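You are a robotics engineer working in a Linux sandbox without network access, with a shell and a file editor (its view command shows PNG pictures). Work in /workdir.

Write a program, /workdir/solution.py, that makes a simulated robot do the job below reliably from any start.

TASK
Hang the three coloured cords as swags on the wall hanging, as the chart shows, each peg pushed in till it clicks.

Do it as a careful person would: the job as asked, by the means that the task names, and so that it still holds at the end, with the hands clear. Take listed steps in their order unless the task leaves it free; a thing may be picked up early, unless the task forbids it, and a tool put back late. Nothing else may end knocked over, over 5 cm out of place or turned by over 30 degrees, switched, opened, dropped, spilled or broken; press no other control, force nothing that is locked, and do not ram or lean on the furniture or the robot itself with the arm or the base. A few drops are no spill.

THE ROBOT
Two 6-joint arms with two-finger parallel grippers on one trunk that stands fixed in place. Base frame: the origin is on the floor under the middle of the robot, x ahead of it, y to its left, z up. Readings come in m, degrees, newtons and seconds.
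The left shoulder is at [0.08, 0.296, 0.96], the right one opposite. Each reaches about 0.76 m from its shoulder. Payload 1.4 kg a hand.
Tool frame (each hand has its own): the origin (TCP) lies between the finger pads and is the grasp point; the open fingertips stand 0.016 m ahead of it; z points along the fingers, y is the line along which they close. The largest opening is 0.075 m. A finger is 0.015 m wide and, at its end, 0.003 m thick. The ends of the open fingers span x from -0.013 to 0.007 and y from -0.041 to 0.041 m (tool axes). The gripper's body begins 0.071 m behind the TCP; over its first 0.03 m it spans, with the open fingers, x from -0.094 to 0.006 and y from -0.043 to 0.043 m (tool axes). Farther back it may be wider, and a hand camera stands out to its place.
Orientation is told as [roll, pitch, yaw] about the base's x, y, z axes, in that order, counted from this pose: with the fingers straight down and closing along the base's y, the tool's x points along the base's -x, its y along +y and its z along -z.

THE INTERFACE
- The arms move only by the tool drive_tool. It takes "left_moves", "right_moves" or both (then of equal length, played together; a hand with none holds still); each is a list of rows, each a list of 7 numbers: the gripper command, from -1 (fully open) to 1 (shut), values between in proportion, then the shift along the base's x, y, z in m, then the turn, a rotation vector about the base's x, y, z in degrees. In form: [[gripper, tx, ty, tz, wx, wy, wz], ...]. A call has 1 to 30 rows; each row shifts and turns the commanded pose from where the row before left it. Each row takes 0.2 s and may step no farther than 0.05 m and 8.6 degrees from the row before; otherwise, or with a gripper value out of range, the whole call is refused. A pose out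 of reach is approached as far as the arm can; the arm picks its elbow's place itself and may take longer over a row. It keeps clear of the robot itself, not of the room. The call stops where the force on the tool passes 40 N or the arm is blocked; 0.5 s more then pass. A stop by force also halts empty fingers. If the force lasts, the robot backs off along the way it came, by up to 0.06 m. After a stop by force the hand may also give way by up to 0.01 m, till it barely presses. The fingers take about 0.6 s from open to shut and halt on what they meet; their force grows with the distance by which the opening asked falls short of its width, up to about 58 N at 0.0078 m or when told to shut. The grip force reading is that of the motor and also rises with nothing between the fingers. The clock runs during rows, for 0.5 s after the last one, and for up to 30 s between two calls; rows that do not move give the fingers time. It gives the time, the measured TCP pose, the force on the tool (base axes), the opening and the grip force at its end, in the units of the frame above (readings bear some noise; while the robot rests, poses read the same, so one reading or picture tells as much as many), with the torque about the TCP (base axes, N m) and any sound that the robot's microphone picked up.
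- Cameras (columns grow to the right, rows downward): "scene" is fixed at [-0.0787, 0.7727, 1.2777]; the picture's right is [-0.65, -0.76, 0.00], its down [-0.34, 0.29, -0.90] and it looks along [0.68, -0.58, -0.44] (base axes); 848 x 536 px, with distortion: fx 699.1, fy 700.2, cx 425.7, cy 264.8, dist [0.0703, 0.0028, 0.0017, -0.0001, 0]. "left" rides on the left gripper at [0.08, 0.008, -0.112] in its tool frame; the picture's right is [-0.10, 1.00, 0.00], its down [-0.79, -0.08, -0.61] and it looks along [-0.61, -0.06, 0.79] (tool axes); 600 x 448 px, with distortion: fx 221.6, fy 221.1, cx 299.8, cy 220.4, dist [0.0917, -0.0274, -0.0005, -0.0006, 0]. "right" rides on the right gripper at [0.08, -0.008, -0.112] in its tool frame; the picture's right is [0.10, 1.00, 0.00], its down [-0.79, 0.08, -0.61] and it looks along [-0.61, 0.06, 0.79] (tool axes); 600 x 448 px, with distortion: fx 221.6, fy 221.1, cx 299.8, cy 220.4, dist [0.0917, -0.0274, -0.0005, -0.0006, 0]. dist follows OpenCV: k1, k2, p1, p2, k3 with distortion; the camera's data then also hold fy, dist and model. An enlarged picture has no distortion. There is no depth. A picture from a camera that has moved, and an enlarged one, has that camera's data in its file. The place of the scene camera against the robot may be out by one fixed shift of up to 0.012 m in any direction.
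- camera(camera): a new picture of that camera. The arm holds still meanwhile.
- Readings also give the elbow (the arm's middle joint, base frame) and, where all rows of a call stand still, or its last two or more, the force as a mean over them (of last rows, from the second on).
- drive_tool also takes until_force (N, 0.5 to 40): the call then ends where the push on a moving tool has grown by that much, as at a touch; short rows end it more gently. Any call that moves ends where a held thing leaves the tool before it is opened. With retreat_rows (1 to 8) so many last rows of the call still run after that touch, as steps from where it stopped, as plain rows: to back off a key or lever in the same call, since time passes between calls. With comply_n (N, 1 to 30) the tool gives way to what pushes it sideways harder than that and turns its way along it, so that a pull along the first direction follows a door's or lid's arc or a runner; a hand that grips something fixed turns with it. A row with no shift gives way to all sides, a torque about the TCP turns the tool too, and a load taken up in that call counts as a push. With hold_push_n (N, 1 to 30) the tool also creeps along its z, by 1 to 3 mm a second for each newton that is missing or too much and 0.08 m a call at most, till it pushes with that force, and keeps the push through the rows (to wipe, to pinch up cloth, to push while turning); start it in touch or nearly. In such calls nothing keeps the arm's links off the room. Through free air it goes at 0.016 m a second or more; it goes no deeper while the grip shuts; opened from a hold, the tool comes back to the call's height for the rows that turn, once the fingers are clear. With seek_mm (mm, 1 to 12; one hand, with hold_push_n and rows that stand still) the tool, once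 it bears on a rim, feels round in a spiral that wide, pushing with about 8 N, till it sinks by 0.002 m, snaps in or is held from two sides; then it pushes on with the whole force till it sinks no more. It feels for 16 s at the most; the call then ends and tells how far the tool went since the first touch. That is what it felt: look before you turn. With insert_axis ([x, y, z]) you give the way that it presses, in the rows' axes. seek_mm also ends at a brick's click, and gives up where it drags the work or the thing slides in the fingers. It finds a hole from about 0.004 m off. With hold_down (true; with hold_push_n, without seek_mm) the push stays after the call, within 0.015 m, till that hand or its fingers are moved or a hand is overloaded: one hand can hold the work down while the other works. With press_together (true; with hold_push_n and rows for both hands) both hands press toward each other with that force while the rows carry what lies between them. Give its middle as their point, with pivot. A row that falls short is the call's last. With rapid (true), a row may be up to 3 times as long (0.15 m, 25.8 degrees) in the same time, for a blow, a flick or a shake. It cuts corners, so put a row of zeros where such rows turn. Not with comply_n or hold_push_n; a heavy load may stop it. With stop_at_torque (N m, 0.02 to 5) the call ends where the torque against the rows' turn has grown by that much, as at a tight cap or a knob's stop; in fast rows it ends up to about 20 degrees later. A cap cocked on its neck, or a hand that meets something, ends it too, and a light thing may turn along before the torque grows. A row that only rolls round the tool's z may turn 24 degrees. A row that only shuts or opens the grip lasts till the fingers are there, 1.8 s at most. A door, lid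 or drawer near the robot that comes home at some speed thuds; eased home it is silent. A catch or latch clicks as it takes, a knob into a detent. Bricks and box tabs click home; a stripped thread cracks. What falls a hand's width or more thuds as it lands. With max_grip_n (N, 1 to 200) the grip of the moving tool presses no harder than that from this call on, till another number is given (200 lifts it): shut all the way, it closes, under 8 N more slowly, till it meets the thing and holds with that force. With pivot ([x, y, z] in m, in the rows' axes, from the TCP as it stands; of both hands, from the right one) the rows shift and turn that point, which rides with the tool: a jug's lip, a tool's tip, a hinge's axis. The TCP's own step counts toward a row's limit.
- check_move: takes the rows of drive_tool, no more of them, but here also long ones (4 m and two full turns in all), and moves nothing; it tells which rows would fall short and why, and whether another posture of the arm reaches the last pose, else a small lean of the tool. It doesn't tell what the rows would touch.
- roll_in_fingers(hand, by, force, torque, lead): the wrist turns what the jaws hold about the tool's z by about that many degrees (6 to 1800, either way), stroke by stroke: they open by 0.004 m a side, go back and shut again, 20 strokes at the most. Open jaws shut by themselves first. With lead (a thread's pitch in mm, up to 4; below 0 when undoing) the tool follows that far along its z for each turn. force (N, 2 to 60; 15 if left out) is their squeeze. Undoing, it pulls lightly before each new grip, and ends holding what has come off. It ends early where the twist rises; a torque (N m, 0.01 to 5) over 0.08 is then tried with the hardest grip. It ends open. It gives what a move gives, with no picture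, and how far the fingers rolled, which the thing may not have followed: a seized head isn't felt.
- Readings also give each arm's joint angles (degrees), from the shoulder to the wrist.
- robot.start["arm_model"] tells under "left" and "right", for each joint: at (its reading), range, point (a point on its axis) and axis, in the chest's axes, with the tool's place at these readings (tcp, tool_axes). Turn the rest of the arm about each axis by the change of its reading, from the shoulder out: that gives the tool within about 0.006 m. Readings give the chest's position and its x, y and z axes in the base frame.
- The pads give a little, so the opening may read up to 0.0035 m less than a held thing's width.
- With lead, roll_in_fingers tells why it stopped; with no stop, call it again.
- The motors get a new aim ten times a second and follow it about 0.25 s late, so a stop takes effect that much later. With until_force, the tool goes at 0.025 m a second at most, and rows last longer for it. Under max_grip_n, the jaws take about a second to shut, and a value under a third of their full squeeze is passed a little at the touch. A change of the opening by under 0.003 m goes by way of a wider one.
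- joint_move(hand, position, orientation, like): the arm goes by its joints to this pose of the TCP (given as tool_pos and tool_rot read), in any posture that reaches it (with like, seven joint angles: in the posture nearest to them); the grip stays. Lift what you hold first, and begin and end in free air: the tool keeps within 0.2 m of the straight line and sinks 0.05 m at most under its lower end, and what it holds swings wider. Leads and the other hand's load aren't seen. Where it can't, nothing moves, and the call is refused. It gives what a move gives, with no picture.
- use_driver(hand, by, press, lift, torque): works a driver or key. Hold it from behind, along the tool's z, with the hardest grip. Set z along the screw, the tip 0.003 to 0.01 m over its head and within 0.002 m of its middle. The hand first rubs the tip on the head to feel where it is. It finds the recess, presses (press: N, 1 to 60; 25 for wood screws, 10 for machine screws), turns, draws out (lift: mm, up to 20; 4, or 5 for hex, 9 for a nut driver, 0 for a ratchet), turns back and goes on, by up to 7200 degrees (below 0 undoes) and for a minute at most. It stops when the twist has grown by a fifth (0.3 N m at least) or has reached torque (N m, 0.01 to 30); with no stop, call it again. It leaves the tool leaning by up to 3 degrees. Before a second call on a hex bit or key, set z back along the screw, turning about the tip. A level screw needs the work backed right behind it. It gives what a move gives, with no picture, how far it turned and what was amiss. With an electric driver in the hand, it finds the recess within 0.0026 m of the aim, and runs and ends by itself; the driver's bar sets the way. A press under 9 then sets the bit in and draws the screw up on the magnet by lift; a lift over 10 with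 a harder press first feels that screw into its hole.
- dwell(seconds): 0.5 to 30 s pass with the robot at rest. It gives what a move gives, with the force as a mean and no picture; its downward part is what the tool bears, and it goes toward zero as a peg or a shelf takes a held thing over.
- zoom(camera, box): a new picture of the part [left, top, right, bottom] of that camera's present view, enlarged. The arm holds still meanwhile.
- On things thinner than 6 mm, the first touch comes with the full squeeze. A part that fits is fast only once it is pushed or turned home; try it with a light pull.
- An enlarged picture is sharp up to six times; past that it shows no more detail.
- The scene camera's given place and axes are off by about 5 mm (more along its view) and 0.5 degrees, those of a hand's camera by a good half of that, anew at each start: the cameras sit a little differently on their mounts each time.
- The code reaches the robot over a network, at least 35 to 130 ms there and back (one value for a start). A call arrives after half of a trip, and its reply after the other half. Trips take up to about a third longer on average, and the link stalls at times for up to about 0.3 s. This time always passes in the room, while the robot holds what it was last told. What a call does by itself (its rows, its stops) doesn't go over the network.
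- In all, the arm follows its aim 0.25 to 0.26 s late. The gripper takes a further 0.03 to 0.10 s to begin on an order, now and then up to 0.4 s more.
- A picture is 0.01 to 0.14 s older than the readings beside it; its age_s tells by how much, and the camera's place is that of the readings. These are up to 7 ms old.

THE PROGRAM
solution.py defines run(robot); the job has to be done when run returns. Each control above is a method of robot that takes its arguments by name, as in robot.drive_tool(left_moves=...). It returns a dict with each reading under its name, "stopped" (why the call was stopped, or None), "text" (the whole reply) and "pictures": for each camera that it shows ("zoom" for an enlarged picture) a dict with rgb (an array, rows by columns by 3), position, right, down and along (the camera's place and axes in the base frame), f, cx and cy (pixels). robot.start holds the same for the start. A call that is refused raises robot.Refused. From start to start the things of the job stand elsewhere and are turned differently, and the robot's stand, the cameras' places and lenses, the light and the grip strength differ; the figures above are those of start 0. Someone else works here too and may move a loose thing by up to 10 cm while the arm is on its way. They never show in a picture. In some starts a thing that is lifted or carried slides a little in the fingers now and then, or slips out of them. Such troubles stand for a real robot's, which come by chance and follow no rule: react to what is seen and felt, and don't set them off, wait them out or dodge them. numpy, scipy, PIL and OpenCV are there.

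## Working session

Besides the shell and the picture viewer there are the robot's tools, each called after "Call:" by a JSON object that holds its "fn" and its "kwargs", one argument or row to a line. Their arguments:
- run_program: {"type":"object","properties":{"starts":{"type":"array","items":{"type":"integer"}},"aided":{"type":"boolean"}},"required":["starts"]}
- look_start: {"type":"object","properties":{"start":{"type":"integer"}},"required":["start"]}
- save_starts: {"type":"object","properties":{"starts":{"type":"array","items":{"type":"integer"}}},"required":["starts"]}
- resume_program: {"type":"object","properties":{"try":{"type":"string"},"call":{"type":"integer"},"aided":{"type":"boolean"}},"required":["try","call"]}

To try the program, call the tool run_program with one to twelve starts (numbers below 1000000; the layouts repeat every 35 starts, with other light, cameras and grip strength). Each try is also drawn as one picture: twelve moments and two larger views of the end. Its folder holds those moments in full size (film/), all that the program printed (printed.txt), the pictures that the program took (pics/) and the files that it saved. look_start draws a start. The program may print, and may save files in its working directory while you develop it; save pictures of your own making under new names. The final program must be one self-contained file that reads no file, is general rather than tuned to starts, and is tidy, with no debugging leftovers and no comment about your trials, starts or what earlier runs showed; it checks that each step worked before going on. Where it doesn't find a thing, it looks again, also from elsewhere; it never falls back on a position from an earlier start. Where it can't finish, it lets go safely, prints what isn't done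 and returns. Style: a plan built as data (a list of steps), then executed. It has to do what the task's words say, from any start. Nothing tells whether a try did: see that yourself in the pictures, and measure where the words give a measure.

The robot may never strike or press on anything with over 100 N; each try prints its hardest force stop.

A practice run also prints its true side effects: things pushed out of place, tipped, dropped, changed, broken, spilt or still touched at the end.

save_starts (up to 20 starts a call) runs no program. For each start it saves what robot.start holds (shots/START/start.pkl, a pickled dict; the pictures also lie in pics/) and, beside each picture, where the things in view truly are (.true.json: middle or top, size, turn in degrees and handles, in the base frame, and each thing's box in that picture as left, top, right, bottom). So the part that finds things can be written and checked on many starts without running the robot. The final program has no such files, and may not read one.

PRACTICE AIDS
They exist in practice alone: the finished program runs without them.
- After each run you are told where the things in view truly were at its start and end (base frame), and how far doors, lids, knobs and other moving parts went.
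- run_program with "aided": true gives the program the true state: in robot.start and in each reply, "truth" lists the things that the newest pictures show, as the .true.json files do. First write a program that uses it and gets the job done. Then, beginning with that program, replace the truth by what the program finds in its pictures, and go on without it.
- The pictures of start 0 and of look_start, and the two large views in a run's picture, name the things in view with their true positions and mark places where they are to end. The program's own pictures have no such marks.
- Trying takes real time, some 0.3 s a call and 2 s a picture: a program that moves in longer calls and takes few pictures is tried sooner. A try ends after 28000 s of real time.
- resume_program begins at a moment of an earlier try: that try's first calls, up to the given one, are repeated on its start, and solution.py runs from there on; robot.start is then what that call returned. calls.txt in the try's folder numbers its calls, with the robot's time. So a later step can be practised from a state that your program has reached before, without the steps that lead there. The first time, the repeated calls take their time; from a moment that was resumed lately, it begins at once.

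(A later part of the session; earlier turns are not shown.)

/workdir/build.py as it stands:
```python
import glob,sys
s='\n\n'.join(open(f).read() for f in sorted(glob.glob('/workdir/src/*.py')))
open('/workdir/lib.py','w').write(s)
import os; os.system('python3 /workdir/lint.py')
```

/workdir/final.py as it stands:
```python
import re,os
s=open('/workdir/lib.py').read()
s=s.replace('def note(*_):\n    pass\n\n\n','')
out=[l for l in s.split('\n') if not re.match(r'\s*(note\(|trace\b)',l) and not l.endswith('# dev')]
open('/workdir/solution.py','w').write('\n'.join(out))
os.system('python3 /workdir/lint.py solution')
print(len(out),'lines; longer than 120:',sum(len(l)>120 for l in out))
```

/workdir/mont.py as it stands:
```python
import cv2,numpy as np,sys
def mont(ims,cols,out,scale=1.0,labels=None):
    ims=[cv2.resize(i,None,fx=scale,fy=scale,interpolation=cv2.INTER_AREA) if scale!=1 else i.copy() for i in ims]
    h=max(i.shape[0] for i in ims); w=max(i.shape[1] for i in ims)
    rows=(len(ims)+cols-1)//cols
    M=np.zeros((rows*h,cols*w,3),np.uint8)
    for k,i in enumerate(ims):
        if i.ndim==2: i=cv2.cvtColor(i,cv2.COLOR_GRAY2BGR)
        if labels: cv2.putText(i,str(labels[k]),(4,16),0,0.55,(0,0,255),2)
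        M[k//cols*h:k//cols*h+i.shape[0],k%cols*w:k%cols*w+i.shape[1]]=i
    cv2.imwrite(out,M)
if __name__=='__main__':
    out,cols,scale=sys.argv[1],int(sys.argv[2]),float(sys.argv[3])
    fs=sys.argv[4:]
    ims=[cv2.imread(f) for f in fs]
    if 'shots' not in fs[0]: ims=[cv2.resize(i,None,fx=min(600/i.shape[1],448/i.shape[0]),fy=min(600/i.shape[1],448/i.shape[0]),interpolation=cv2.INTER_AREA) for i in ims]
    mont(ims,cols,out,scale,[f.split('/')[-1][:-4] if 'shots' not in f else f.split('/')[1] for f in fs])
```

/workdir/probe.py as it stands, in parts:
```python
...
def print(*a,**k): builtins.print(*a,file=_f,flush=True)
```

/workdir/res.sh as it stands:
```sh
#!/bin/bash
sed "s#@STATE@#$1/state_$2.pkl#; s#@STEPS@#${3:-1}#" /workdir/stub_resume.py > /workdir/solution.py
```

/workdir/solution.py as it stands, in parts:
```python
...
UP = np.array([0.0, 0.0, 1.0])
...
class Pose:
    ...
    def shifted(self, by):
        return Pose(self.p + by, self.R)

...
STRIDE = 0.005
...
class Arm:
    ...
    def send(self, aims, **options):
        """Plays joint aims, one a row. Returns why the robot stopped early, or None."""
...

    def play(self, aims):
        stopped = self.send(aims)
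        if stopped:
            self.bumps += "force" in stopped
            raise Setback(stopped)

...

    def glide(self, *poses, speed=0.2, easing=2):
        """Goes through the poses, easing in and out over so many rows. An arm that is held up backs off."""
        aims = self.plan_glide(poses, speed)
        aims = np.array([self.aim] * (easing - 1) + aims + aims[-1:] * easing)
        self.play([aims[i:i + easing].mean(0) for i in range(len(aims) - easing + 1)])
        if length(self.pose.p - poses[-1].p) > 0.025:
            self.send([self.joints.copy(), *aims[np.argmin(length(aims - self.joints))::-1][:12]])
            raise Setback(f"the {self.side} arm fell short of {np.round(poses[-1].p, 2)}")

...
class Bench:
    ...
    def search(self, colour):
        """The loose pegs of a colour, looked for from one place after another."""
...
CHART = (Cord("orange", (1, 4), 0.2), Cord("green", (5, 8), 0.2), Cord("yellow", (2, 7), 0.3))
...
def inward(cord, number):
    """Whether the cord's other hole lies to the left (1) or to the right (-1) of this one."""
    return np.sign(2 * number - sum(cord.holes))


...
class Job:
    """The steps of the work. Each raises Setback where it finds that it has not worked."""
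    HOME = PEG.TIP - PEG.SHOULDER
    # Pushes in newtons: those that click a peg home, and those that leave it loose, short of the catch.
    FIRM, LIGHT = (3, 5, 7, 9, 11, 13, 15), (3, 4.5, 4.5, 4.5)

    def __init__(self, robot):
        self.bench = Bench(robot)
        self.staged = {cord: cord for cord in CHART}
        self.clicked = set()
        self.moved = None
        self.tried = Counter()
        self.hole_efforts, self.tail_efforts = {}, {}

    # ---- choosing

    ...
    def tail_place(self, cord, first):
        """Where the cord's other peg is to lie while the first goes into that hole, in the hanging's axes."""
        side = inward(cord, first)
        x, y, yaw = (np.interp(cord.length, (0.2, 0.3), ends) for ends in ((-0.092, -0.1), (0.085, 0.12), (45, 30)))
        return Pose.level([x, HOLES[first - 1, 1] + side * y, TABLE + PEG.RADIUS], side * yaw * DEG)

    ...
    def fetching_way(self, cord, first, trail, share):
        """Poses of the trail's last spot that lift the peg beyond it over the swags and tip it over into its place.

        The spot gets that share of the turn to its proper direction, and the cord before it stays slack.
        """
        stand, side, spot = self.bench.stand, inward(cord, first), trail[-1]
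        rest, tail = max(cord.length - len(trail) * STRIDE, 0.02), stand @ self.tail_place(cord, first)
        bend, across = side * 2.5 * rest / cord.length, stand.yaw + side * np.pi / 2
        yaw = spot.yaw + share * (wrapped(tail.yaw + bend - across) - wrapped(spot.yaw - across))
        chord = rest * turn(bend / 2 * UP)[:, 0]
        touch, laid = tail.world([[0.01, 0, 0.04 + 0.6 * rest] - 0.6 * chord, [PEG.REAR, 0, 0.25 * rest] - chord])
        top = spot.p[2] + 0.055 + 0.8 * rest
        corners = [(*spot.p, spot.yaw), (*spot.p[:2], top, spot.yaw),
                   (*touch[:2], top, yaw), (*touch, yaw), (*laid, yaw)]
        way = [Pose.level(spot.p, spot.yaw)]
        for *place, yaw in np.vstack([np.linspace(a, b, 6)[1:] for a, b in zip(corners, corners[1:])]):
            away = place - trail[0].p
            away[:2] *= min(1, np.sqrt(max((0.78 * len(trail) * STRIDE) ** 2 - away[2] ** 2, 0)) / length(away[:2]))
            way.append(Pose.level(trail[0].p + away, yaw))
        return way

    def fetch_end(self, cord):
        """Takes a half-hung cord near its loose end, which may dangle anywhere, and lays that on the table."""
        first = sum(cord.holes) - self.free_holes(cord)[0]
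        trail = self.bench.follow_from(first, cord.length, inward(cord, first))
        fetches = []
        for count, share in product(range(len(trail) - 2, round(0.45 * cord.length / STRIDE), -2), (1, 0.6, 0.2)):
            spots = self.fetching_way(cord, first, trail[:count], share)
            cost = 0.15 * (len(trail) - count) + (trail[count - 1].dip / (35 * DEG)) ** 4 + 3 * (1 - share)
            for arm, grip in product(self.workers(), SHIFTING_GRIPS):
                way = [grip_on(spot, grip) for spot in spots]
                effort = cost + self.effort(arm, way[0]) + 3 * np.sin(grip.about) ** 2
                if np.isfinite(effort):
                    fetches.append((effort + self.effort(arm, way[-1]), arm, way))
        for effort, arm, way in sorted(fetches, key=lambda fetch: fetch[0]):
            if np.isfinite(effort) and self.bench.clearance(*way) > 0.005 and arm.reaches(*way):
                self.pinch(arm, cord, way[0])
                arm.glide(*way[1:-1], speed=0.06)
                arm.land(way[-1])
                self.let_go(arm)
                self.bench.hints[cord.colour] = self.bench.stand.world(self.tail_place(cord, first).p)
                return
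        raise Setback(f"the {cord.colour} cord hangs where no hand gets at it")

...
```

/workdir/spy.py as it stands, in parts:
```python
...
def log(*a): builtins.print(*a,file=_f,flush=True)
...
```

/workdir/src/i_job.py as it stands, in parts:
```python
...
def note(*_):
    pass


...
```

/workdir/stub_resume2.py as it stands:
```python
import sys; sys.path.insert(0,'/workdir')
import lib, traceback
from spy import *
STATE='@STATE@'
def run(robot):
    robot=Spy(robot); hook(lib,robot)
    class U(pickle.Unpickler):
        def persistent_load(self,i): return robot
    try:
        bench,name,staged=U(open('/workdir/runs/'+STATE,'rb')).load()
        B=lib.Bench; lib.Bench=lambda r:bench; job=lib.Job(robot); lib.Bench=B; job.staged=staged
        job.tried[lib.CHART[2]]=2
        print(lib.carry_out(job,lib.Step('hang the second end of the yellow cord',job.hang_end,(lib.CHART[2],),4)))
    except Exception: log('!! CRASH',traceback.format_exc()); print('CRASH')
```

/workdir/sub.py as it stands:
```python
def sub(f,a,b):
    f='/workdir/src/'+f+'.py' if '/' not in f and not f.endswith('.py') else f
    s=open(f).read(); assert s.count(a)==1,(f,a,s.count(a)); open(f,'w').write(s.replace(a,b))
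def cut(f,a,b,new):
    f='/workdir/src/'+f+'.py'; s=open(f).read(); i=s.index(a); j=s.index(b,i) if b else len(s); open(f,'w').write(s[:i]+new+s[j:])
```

```bash
cd /workdir && python3 - <<'E'
from sub import *
sub('g_arm','''    def play(self, aims):
        stopped = self.send(aims)''','''    def play(self, aims, **options):
        stopped = self.send(aims, **options)''')
sub('g_arm','def glide(self, *poses, speed=0.2, easing=2):','def glide(self, *poses, speed=0.2, easing=2, **options):')
sub('g_arm','for i in range(len(aims) - easing + 1)])','for i in range(len(aims) - easing + 1)], **options)')
sub('i_job','arm.glide(*way[1:-1], speed=0.06)','arm.glide(*way[1:-1], speed=0.06, until_force=self.SNAG)')
sub('i_job','''(3, 4.5, 4.5, 4.5)
''','''(3, 4.5, 4.5, 4.5)
    # The pull in newtons at which a cord counts as caught.
    SNAG = 8
''')
s=open('stub_resume2.py').read().replace("job.tried[lib.CHART[2]]=2","job.tried[lib.CHART[2]]=2; del bench.seated[2]").replace(',),4)',',),1)')
import re
n=re.search(r'-- check the swags (\d+)',open('runs/047_start727/log.txt').read()).group(1); print(n)
open('solution.py','w').write(s.replace('@STATE@',f'047_start727/state_{n}.pkl'))
E
python3 build.py
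```

```text
369
```

Call:
{"fn": "resume_program", "kwargs": {
  "try": "047_start727",
  "call": 369,
  "aided": true
}}

```text
start 727: the program ran to its end; ended at 627 s after 15 calls; force stops 0; side effects: none; picture: runs/049_start727/film.png
truly, at the start (base frame, m): orange swag cord middle [0.435, 0.485, 0.725]; orange cord peg middle [0.493, 0.543, 0.73], turned -76.0 degrees; orange cord peg middle [0.514, 0.462, 0.73], turned -76.0 degrees; green swag cord middle [0.655, -0.023, 0.725]; green cord peg middle [0.718, 0.029, 0.73], turned -82.0 degrees; green cord peg middle [0.73, -0.054, 0.73], turned -82.0 degrees; yellow swag cord middle [0.428, -0.182, 0.724]; yellow cord peg middle [0.528, -0.134, 0.73], turned -102.0 degrees; yellow cord peg middle [0.5, -0.267, 0.73], turned -102.0 degrees; brown kit mailer left front ear middle [0.423, -0.516, 0.721], turned to -0.0 degrees (shut 90.0, open 0.0); brown kit mailer left inner wall middle [0.505, -0.443, 0.721], turned to 0.0 degrees (shut 90.0, open 0.0); brown kit mailer left wall top middle [0.505, -0.475, 0.721], turned to 0.0 degrees (shut 90.0, open 0.0); brown kit mailer left outer wall middle [0.505, -0.507, 0.721], turned to -0.0 degrees (shut 90.0, open 0.0); brown kit mailer front wall middle [0.422, -0.63, 0.721], turned to 0.0 degrees (shut 90.0, open 0.0); bead tin middle [0.585, -0.36, 0.73], turned -90.0 degrees; brown kit mailer middle [0.505, -0.63, 0.721], turned -90.0 degrees
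truly, at the end (base frame, m): orange swag cord middle [0.444, 0.245, 0.814]; orange cord peg middle [0.507, 0.314, 0.825], turned -89.0 degrees; orange cord peg middle [0.507, 0.182, 0.825], turned -90.0 degrees; green swag cord middle [0.444, 0.074, 0.812]; green cord peg middle [0.507, 0.138, 0.825], turned -90.0 degrees; green cord peg middle [0.507, 0.006, 0.825], turned -90.0 degrees; yellow swag cord middle [0.434, 0.162, 0.815]; yellow cord peg middle [0.506, 0.27, 0.825], turned -90.0 degrees; yellow cord peg middle [0.507, 0.05, 0.825], turned -90.0 degrees; brown kit mailer left front ear middle [0.423, -0.516, 0.721], turned to -0.0 degrees (shut 90.0, open 0.0); brown kit mailer front wall middle [0.422, -0.63, 0.721], turned to 0.0 degrees (shut 90.0, open 0.0); brown kit mailer left wall top middle [0.505, -0.475, 0.721], turned to 0.0 degrees (shut 90.0, open 0.0); brown kit mailer left outer wall middle [0.505, -0.507, 0.721], turned to -0.0 degrees (shut 90.0, open 0.0); brown kit mailer left inner wall middle [0.505, -0.443, 0.721], turned to 0.0 degrees (shut 90.0, open 0.0); swag chart middle [0.838, 0.277, 0.822], turned -81.0 degrees; brown kit mailer middle [0.505, -0.63, 0.721], turned -90.0 degrees
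truly, parts that move: brown kit mailer left front ear turns from 90 (shut) to 0 (open) degrees: -0 at the start, -0 to -0 on the way, -0 at the end; brown kit mailer left inner wall turns from 90 (shut) to 0 (open) degrees: 0 at the start, 0 to 0 on the way, 0 at the end; brown kit mailer left wall top turns from 90 (shut) to 0 (open) degrees: 0 at the start, 0 to 0 on the way, 0 at the end; brown kit mailer left outer wall turns from 90 (shut) to 0 (open) degrees: -0 at the start, -0 to -0 on the way, -0 at the end; brown kit mailer front wall turns from 90 (shut) to 0 (open) degrees: 0 at the start, 0 to 0 on the way, 0 at the end; brown kit mailer right front ear turns from 90 (shut) to 0 (open) degrees: -0 at the start, -0 to -0 on the way, -0 at the end; brown kit mailer left back ear turns from 90 (shut) to 0 (open) degrees: 0 at the start, 0 to 0 on the way, 0 at the end; brown kit mailer left lid wing turns from 90 (shut) to 0 (open) degrees: 0 at the start, 0 to 0 on the way, 0 at the end
hang the second end of the yellow cord: stopped in row 4 (left hand): the force on the tool changed by as much
False
```

```bash
cd /workdir && d=$(ls runs | tail -1); grep -E "fetch|short|pinch|!!" runs/$d/log.txt | cut -c1-260 | head -8; grep "===== hang the second end of the yellow" runs/047_start727/log.txt
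```

```text
   8 585s fetch 0.48 left [-71.3, 100.3, 4.8] [-70.8, 97.3, 75.8] [-112.3, -1.0, 75.8] [-112.3, -1.0, -32.4] [-148.3, -22.6, -79.4] -162 -143
   12 623s pinch 0.004 [-0.8, 0.5, 0.1]
   !! 13 drive_tool ["stopped in row 4 (left hand): the force on the tool changed by as much as was asked; the commanded pose now lies on the row's line, as far along as the tool got"]
   !! PRINT 13 hang the second end of the yellow cord: stopped in row 4 (left hand): the force on the tool changed by as much as was asked; the commanded pose now lies on the row's line, as far along as the tool got
===== hang the second end of the yellow cord 268
```

```bash
cd /workdir && sed "s#@STATE@#047_start727/state_268.pkl#" stub_resume2.py > solution.py
```

```text
(no output)
```

Call:
{"fn": "resume_program", "kwargs": {
  "try": "047_start727",
  "call": 268,
  "aided": true
}}

```text
start 727: the program ran to its end; ended at 494 s after 51 calls; force stops 0; side effects: none; picture: runs/050_start727/film.png
truly, at the start (base frame, m): orange swag cord middle [0.435, 0.485, 0.725]; orange cord peg middle [0.493, 0.543, 0.73], turned -76.0 degrees; orange cord peg middle [0.514, 0.462, 0.73], turned -76.0 degrees; green swag cord middle [0.655, -0.023, 0.725]; green cord peg middle [0.718, 0.029, 0.73], turned -82.0 degrees; green cord peg middle [0.73, -0.054, 0.73], turned -82.0 degrees; yellow swag cord middle [0.428, -0.182, 0.724]; yellow cord peg middle [0.528, -0.134, 0.73], turned -102.0 degrees; yellow cord peg middle [0.5, -0.267, 0.73], turned -102.0 degrees; brown kit mailer left front ear middle [0.423, -0.516, 0.721], turned to -0.0 degrees (shut 90.0, open 0.0); brown kit mailer left inner wall middle [0.505, -0.443, 0.721], turned to 0.0 degrees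 (shut 90.0, open 0.0); brown kit mailer left wall top middle [0.505, -0.475, 0.721], turned to 0.0 degrees (shut 90.0, open 0.0); brown kit mailer left outer wall middle [0.505, -0.507, 0.721], turned to -0.0 degrees (shut 90.0, open 0.0); brown kit mailer front wall middle [0.422, -0.63, 0.721], turned to 0.0 degrees (shut 90.0, open 0.0); bead tin middle [0.585, -0.36, 0.73], turned -90.0 degrees; brown kit mailer middle [0.505, -0.63, 0.721], turned -90.0 degrees
truly, at the end (base frame, m): orange swag cord middle [0.444, 0.246, 0.812]; orange cord peg middle [0.507, 0.314, 0.825], turned -90.0 degrees; orange cord peg middle [0.507, 0.182, 0.825], turned -90.0 degrees; green swag cord middle [0.445, 0.073, 0.811]; green cord peg middle [0.507, 0.138, 0.825], turned -90.0 degrees; green cord peg middle [0.507, 0.006, 0.825], turned -90.0 degrees; yellow swag cord middle [0.434, 0.162, 0.813]; yellow cord peg middle [0.507, 0.27, 0.825], turned -90.0 degrees; yellow cord peg middle [0.507, 0.05, 0.825], turned -90.0 degrees; brown kit mailer left front ear middle [0.423, -0.516, 0.721], turned to -0.0 degrees (shut 90.0, open 0.0); brown kit mailer front wall middle [0.422, -0.63, 0.721], turned to 0.0 degrees (shut 90.0, open 0.0); brown kit mailer left wall top middle [0.505, -0.475, 0.721], turned to 0.0 degrees (shut 90.0, open 0.0); brown kit mailer left outer wall middle [0.505, -0.507, 0.721], turned to -0.0 degrees (shut 90.0, open 0.0); brown kit mailer left inner wall middle [0.505, -0.443, 0.721], turned to 0.0 degrees (shut 90.0, open 0.0); brown kit mailer middle [0.505, -0.63, 0.721], turned -90.0 degrees; swag chart middle [0.838, 0.277, 0.822], turned -81.0 degrees
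truly, parts that move: brown kit mailer left front ear turns from 90 (shut) to 0 (open) degrees: -0 at the start, -0 to -0 on the way, -0 at the end; brown kit mailer left inner wall turns from 90 (shut) to 0 (open) degrees: 0 at the start, 0 to 0 on the way, 0 at the end; brown kit mailer left wall top turns from 90 (shut) to 0 (open) degrees: 0 at the start, 0 to 0 on the way, 0 at the end; brown kit mailer left outer wall turns from 90 (shut) to 0 (open) degrees: -0 at the start, -0 to -0 on the way, -0 at the end; brown kit mailer front wall turns from 90 (shut) to 0 (open) degrees: 0 at the start, 0 to 0 on the way, 0 at the end; brown kit mailer right front ear turns from 90 (shut) to 0 (open) degrees: -0 at the start, -0 to -0 on the way, -0 at the end; brown kit mailer left back ear turns from 90 (shut) to 0 (open) degrees: 0 at the start, 0 to 0 on the way, 0 at the end; brown kit mailer left lid wing turns from 90 (shut) to 0 (open) degrees: 0 at the start, 0 to 0 on the way, 0 at the end
hang the second end of the yellow cord: stopped in row 19 (left hand): the force on the tool changed by as muc
True
```

```bash
cd /workdir && d=$(ls runs | tail -1); grep -E " way |shift|short|pinch|!!" runs/$d/log.txt | cut -c1-160 | head -8; python3 final.py; python3 -c "import solution"; cp solution.py cand_051.py; cp -r src src_051
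```

```text
   12 431s pinch 0.0043 [0.4, -0.5, 0.5]
   !! 13 drive_tool ["stopped in row 19 (left hand): the force on the tool changed by as much as was asked; the commanded pose now lies on the row's line, as fa
   !! PRINT 13 hang the second end of the yellow cord: stopped in row 19 (left hand): the force on the tool changed by as much as was asked; the commanded pose 
   18 445s way 0.67 left 7 [-132.4, 66.1, -92.6] -75 43
   !! 47 drive_tool ['heard: snap']
1845 lines; longer than 120: 0
```

```bash
cd /workdir && ls runs | tail -3 && cmp solution.py cand_051.py && echo same; python3 - <<'E'
from sub import *
sub('i_job','    SNAG = 8\n','    SNAG = 14\n')
E
python3 build.py; grep -n "SNAG" lib.py; sed "s#@STATE@#047_start727/state_268.pkl#" stub_resume2.py > solution.py
```

```text
048_start828
049_start727
050_start727
same
1238:    SNAG = 14
1540:                arm.glide(*way[1:-1], speed=0.06, until_force=self.SNAG)
```

Call:
{"fn": "resume_program", "kwargs": {
  "try": "047_start727",
  "call": 268,
  "aided": true
}}

```text
start 727: the program ran to its end; ended at 541 s after 57 calls; force stops 1, the hardest at 40 N; side effects: none; picture: runs/051_start727/film.png
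truly, at the start (base frame, m): orange swag cord middle [0.435, 0.485, 0.725]; orange cord peg middle [0.493, 0.543, 0.73], turned -76.0 degrees; orange cord peg middle [0.514, 0.462, 0.73], turned -76.0 degrees; green swag cord middle [0.655, -0.023, 0.725]; green cord peg middle [0.718, 0.029, 0.73], turned -82.0 degrees; green cord peg middle [0.73, -0.054, 0.73], turned -82.0 degrees; yellow swag cord middle [0.428, -0.182, 0.724]; yellow cord peg middle [0.528, -0.134, 0.73], turned -102.0 degrees; yellow cord peg middle [0.5, -0.267, 0.73], turned -102.0 degrees; brown kit mailer left front ear middle [0.423, -0.516, 0.721], turned to -0.0 degrees (shut 90.0, open 0.0); brown kit mailer left inner wall middle [0.505, -0.443, 0.721], turned to 0.0 degrees (shut 90.0, open 0.0); brown kit mailer left wall top middle [0.505, -0.475, 0.721], turned to 0.0 degrees (shut 90.0, open 0.0); brown kit mailer left outer wall middle [0.505, -0.507, 0.721], turned to -0.0 degrees (shut 90.0, open 0.0); brown kit mailer front wall middle [0.422, -0.63, 0.721], turned to 0.0 degrees (shut 90.0, open 0.0); bead tin middle [0.585, -0.36, 0.73], turned -90.0 degrees; brown kit mailer middle [0.505, -0.63, 0.721], turned -90.0 degrees
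truly, at the end (base frame, m): orange swag cord middle [0.445, 0.246, 0.808]; orange cord peg middle [0.507, 0.314, 0.825], turned -90.0 degrees; orange cord peg middle [0.507, 0.182, 0.825], turned -91.0 degrees; green swag cord middle [0.444, 0.073, 0.814]; green cord peg middle [0.507, 0.138, 0.825], turned -90.0 degrees; yellow swag cord middle [0.399, 0.261, 0.769]; yellow cord peg middle [0.506, 0.27, 0.825], turned -90.0 degrees; yellow cord peg middle [0.455, 0.2, 0.73], turned -91.0 degrees; brown kit mailer left front ear middle [0.423, -0.516, 0.721], turned to -0.0 degrees (shut 90.0, open 0.0); swag chart middle [0.838, 0.277, 0.822], turned -81.0 degrees; brown kit mailer front wall middle [0.422, -0.63, 0.721], turned to 0.0 degrees (shut 90.0, open 0.0); brown kit mailer left wall top middle [0.505, -0.475, 0.721], turned to 0.0 degrees (shut 90.0, open 0.0); brown kit mailer left outer wall middle [0.505, -0.507, 0.721], turned to -0.0 degrees (shut 90.0, open 0.0); brown kit mailer left inner wall middle [0.505, -0.443, 0.721], turned to 0.0 degrees (shut 90.0, open 0.0); brown kit mailer middle [0.505, -0.63, 0.721], turned -90.0 degrees; brown kit mailer right front ear middle [0.423, -0.744, 0.721], turned to -0.0 degrees (shut 90.0, open 0.0)
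truly, parts that move: brown kit mailer left front ear turns from 90 (shut) to 0 (open) degrees: -0 at the start, -0 to -0 on the way, -0 at the end; brown kit mailer left inner wall turns from 90 (shut) to 0 (open) degrees: 0 at the start, 0 to 0 on the way, 0 at the end; brown kit mailer left wall top turns from 90 (shut) to 0 (open) degrees: 0 at the start, 0 to 0 on the way, 0 at the end; brown kit mailer left outer wall turns from 90 (shut) to 0 (open) degrees: -0 at the start, -0 to -0 on the way, -0 at the end; brown kit mailer front wall turns from 90 (shut) to 0 (open) degrees: 0 at the start, 0 to 0 on the way, 0 at the end; brown kit mailer right front ear turns from 90 (shut) to 0 (open) degrees: -0 at the start, -0 to -0 on the way, -0 at the end
hang the second end of the yellow cord: the left arm fell short of [0.44 0.19 0.75]
hang the second end of the yellow cord: the left arm fell short of [0.44 0.19 0.75]
hang the second end of the yellow cord: the fingers did not get the yellow cord
hang the second end of the yellow cord: the left arm fell short of [0.45 0.19 0.74]
False
```

```bash
cd /workdir && python3 final.py; grep -E " way |shift|short|pinch|!!|fetch" runs/051_start727/log.txt | sed -E 's/(short \[[^]]*\]) \[[^]]*\] \[[^]]*\]/\1/' | cut -c1-175 | head -24; ls runs/051_start727/views/*.png | sed 's/.*\///' | tr '\n' ' '; ls runs/051_start727/film
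```

```text
1845 lines; longer than 120: 0
   8 417s fetch 2.36 left [-141.1, 105.8, -61.3] [-62.7, 109.3, 117.7] [-65.0, 102.4, 117.7] [-126.0, 77.2, 49.1] [-124.2, 138.7, -45.2] -179 -106
   12 430s pinch 0.004 [-0.4, 0.3, 0.0]
   22 466s way 2.38 left 7 [-65.6, 40.5, -94.9] -1 43
   25 472s short [23.3, -9.7, 22.5] [1.0, -0.3, 4.6]
   !! PRINT 26 hang the second end of the yellow cord: the left arm fell short of [0.44 0.19 0.75]
   29 476s way 3.33 left 7 [-65.4, 42.2, -93.1] 0 43
   32 481s short [22.0, -7.4, 20.5] [0.9, 0.2, 3.3]
   !! PRINT 33 hang the second end of the yellow cord: the left arm fell short of [0.44 0.19 0.75]
   41 492s fetch 0.52 left [-156.2, 63.4, -91.0] [-156.2, 63.4, 4.0] [-122.2, 16.7, 4.0] [-122.2, 16.7, -14.4] [-166.5, 47.1, -71.9] 150 124
   !! 45 drive_tool ['stopped in row 1 (left hand): the force on the tool passed its limit at 40 N (the readings are from after the stop); the commanded pose is now the measur
   45 523s pinch 0.0295 [1.1, -0.7, -1.0]
   !! PRINT 45 hang the second end of the yellow cord: the fingers did not get the yellow cord
   50 527s way 2.84 left 7 [-62.1, 41.7, -92.7] -3 40
   54 536s short [21.5, -4.1, 20.6] [1.5, 0.4, 4.3]
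   !! PRINT 55 hang the second end of the yellow cord: the left arm fell short of [0.45 0.19 0.74]
002.png 004.png 006.png 008.png 021.png 022.png 024.png 028.png 029.png 031.png 035.png 037.png 039.png 041.png 049.png 050.png 052.png 00_406s.png
01_406s.png
02_428s.png
03_428s.png
04_451s.png
05_451s.png
06_476s.png
07_476s.png
08_518s.png
09_518s.png
10_541s.png
11_541s.png
```

```bash
cd /workdir && python3 - <<'E'
from sub import *
sub('i_job','''        stand, side, spot = self.bench.stand, inward(cord, first), trail[-1]
        rest, tail = max(cord.length - len(trail) * STRIDE, 0.02), stand @ self.tail_place(cord, first)
''','''        stand, side = self.bench.stand, inward(cord, first)
        rest, tail = max(cord.length - len(trail) * STRIDE, 0.02), stand @ self.tail_place(cord, first)
        spot = trail[-1].shifted(max(0, tail.p[2] - trail[-1].p[2]) * UP)
''')
E
python3 build.py; python3 final.py; V=runs/051_start727/views; python3 mont.py v/m.png 3 0.55 $V/021.png $V/024.png $V/039.png; sed "s#@STATE@#047_start727/state_268.pkl#" stub_resume2.py > solution.py
```

```text
1846 lines; longer than 120: 0
```

View /workdir/v/m.png

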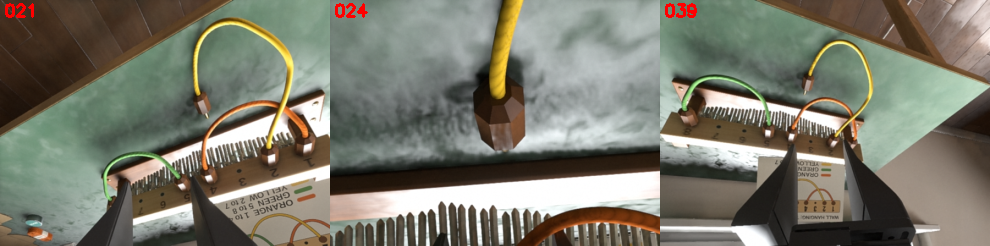

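Call:
{"fn": "resume_program", "kwargs": {
  "try": "047_start727",
  "call": 268,
  "aided": true
}}

```text
start 727: the program ran to its end; ended at 566 s after 94 calls; force stops 0; side effects: none; picture: runs/052_start727/film.png
truly, at the start (base frame, m): orange swag cord middle [0.435, 0.485, 0.725]; orange cord peg middle [0.493, 0.543, 0.73], turned -76.0 degrees; orange cord peg middle [0.514, 0.462, 0.73], turned -76.0 degrees; green swag cord middle [0.655, -0.023, 0.725]; green cord peg middle [0.718, 0.029, 0.73], turned -82.0 degrees; green cord peg middle [0.73, -0.054, 0.73], turned -82.0 degrees; yellow swag cord middle [0.428, -0.182, 0.724]; yellow cord peg middle [0.528, -0.134, 0.73], turned -102.0 degrees; yellow cord peg middle [0.5, -0.267, 0.73], turned -102.0 degrees; brown kit mailer left front ear middle [0.423, -0.516, 0.721], turned to -0.0 degrees (shut 90.0, open 0.0); brown kit mailer left inner wall middle [0.505, -0.443, 0.721], turned to 0.0 degrees (shut 90.0, open 0.0); brown kit mailer left wall top middle [0.505, -0.475, 0.721], turned to 0.0 degrees (shut 90.0, open 0.0); brown kit mailer left outer wall middle [0.505, -0.507, 0.721], turned to -0.0 degrees (shut 90.0, open 0.0); brown kit mailer front wall middle [0.422, -0.63, 0.721], turned to 0.0 degrees (shut 90.0, open 0.0); bead tin middle [0.585, -0.36, 0.73], turned -90.0 degrees; brown kit mailer middle [0.505, -0.63, 0.721], turned -90.0 degrees
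truly, at the end (base frame, m): orange swag cord middle [0.446, 0.247, 0.807]; orange cord peg middle [0.507, 0.314, 0.825], turned -90.0 degrees; orange cord peg middle [0.506, 0.182, 0.825], turned -90.0 degrees; green swag cord middle [0.445, 0.073, 0.81]; green cord peg middle [0.507, 0.138, 0.825], turned -90.0 degrees; green cord peg middle [0.507, 0.006, 0.825], turned -90.0 degrees; yellow swag cord middle [0.436, 0.163, 0.809]; yellow cord peg middle [0.506, 0.27, 0.825], turned -90.0 degrees; yellow cord peg middle [0.507, 0.05, 0.825], turned -90.0 degrees; brown kit mailer left front ear middle [0.423, -0.516, 0.721], turned to -0.0 degrees (shut 90.0, open 0.0); brown kit mailer front wall middle [0.422, -0.63, 0.721], turned to 0.0 degrees (shut 90.0, open 0.0); brown kit mailer left wall top middle [0.505, -0.475, 0.721], turned to 0.0 degrees (shut 90.0, open 0.0); brown kit mailer left outer wall middle [0.505, -0.507, 0.721], turned to -0.0 degrees (shut 90.0, open 0.0); brown kit mailer left inner wall middle [0.505, -0.443, 0.721], turned to 0.0 degrees (shut 90.0, open 0.0); brown kit mailer middle [0.505, -0.63, 0.721], turned -90.0 degrees; swag chart middle [0.838, 0.277, 0.822], turned -81.0 degrees
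truly, parts that move: brown kit mailer left front ear turns from 90 (shut) to 0 (open) degrees: -0 at the start, -0 to -0 on the way, -0 at the end; brown kit mailer left inner wall turns from 90 (shut) to 0 (open) degrees: 0 at the start, 0 to 0 on the way, 0 at the end; brown kit mailer left wall top turns from 90 (shut) to 0 (open) degrees: 0 at the start, 0 to 0 on the way, 0 at the end; brown kit mailer left outer wall turns from 90 (shut) to 0 (open) degrees: -0 at the start, -0 to -0 on the way, -0 at the end; brown kit mailer front wall turns from 90 (shut) to 0 (open) degrees: 0 at the start, 0 to 0 on the way, 0 at the end; brown kit mailer right front ear turns from 90 (shut) to 0 (open) degrees: -0 at the start, -0 to -0 on the way, -0 at the end
hang the second end of the yellow cord: the fingers did not get the peg
True
```

```bash
cd /workdir && python3 final.py; python3 -c "import solution"; d=$(ls runs | tail -1); grep -E " way |shift|pinch|!!" runs/$d/log.txt | cut -c1-130 | head -12
```

```text
1846 lines; longer than 120: 0
   12 433s pinch 0.004 [-0.1, 0.2, 0.2]
   22 465s way 2.54 left 7 [-64.0, 6.6, -93.3] -31 44
   !! PRINT 40 hang the second end of the yellow cord: the fingers did not get the peg
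   45 497s way inf left 7 [-67.8, -6.7, -91.3] -39 40
   45 497s shift left 7 [-67.8, -6.7, -91.3] -39 [-100.0, -10.0, -94.5] -32 [0.0, 0.0, 0.0] 47 35
   61 522s way 0.76 left 7 [-110.6, -19.9, -91.8] -48 43
   !! 90 drive_tool ['heard: snap']
```

```bash
cd /workdir && python3 build.py && python3 final.py && python3 -c "import solution" && grep -c "note(\|open(\|truth\|# dev\|import lib\|spy" solution.py; grep -n "SNAG = \|tail.p\[2\] - trail" solution.py; cp solution.py cand_053.py; rm -rf src_053; cp -r src src_053
```

```text
1846 lines; longer than 120: 0
0
1232:    SNAG = 14
1495:        spot = trail[-1].shifted(max(0, tail.p[2] - trail[-1].p[2]) * UP)
```

```bash
cd /workdir && cmp solution.py cand_053.py && wc -l solution.py && python3 -c "import ast;ast.parse(open('solution.py').read());print('ok')"
```

```text
1845 solution.py
ok
```

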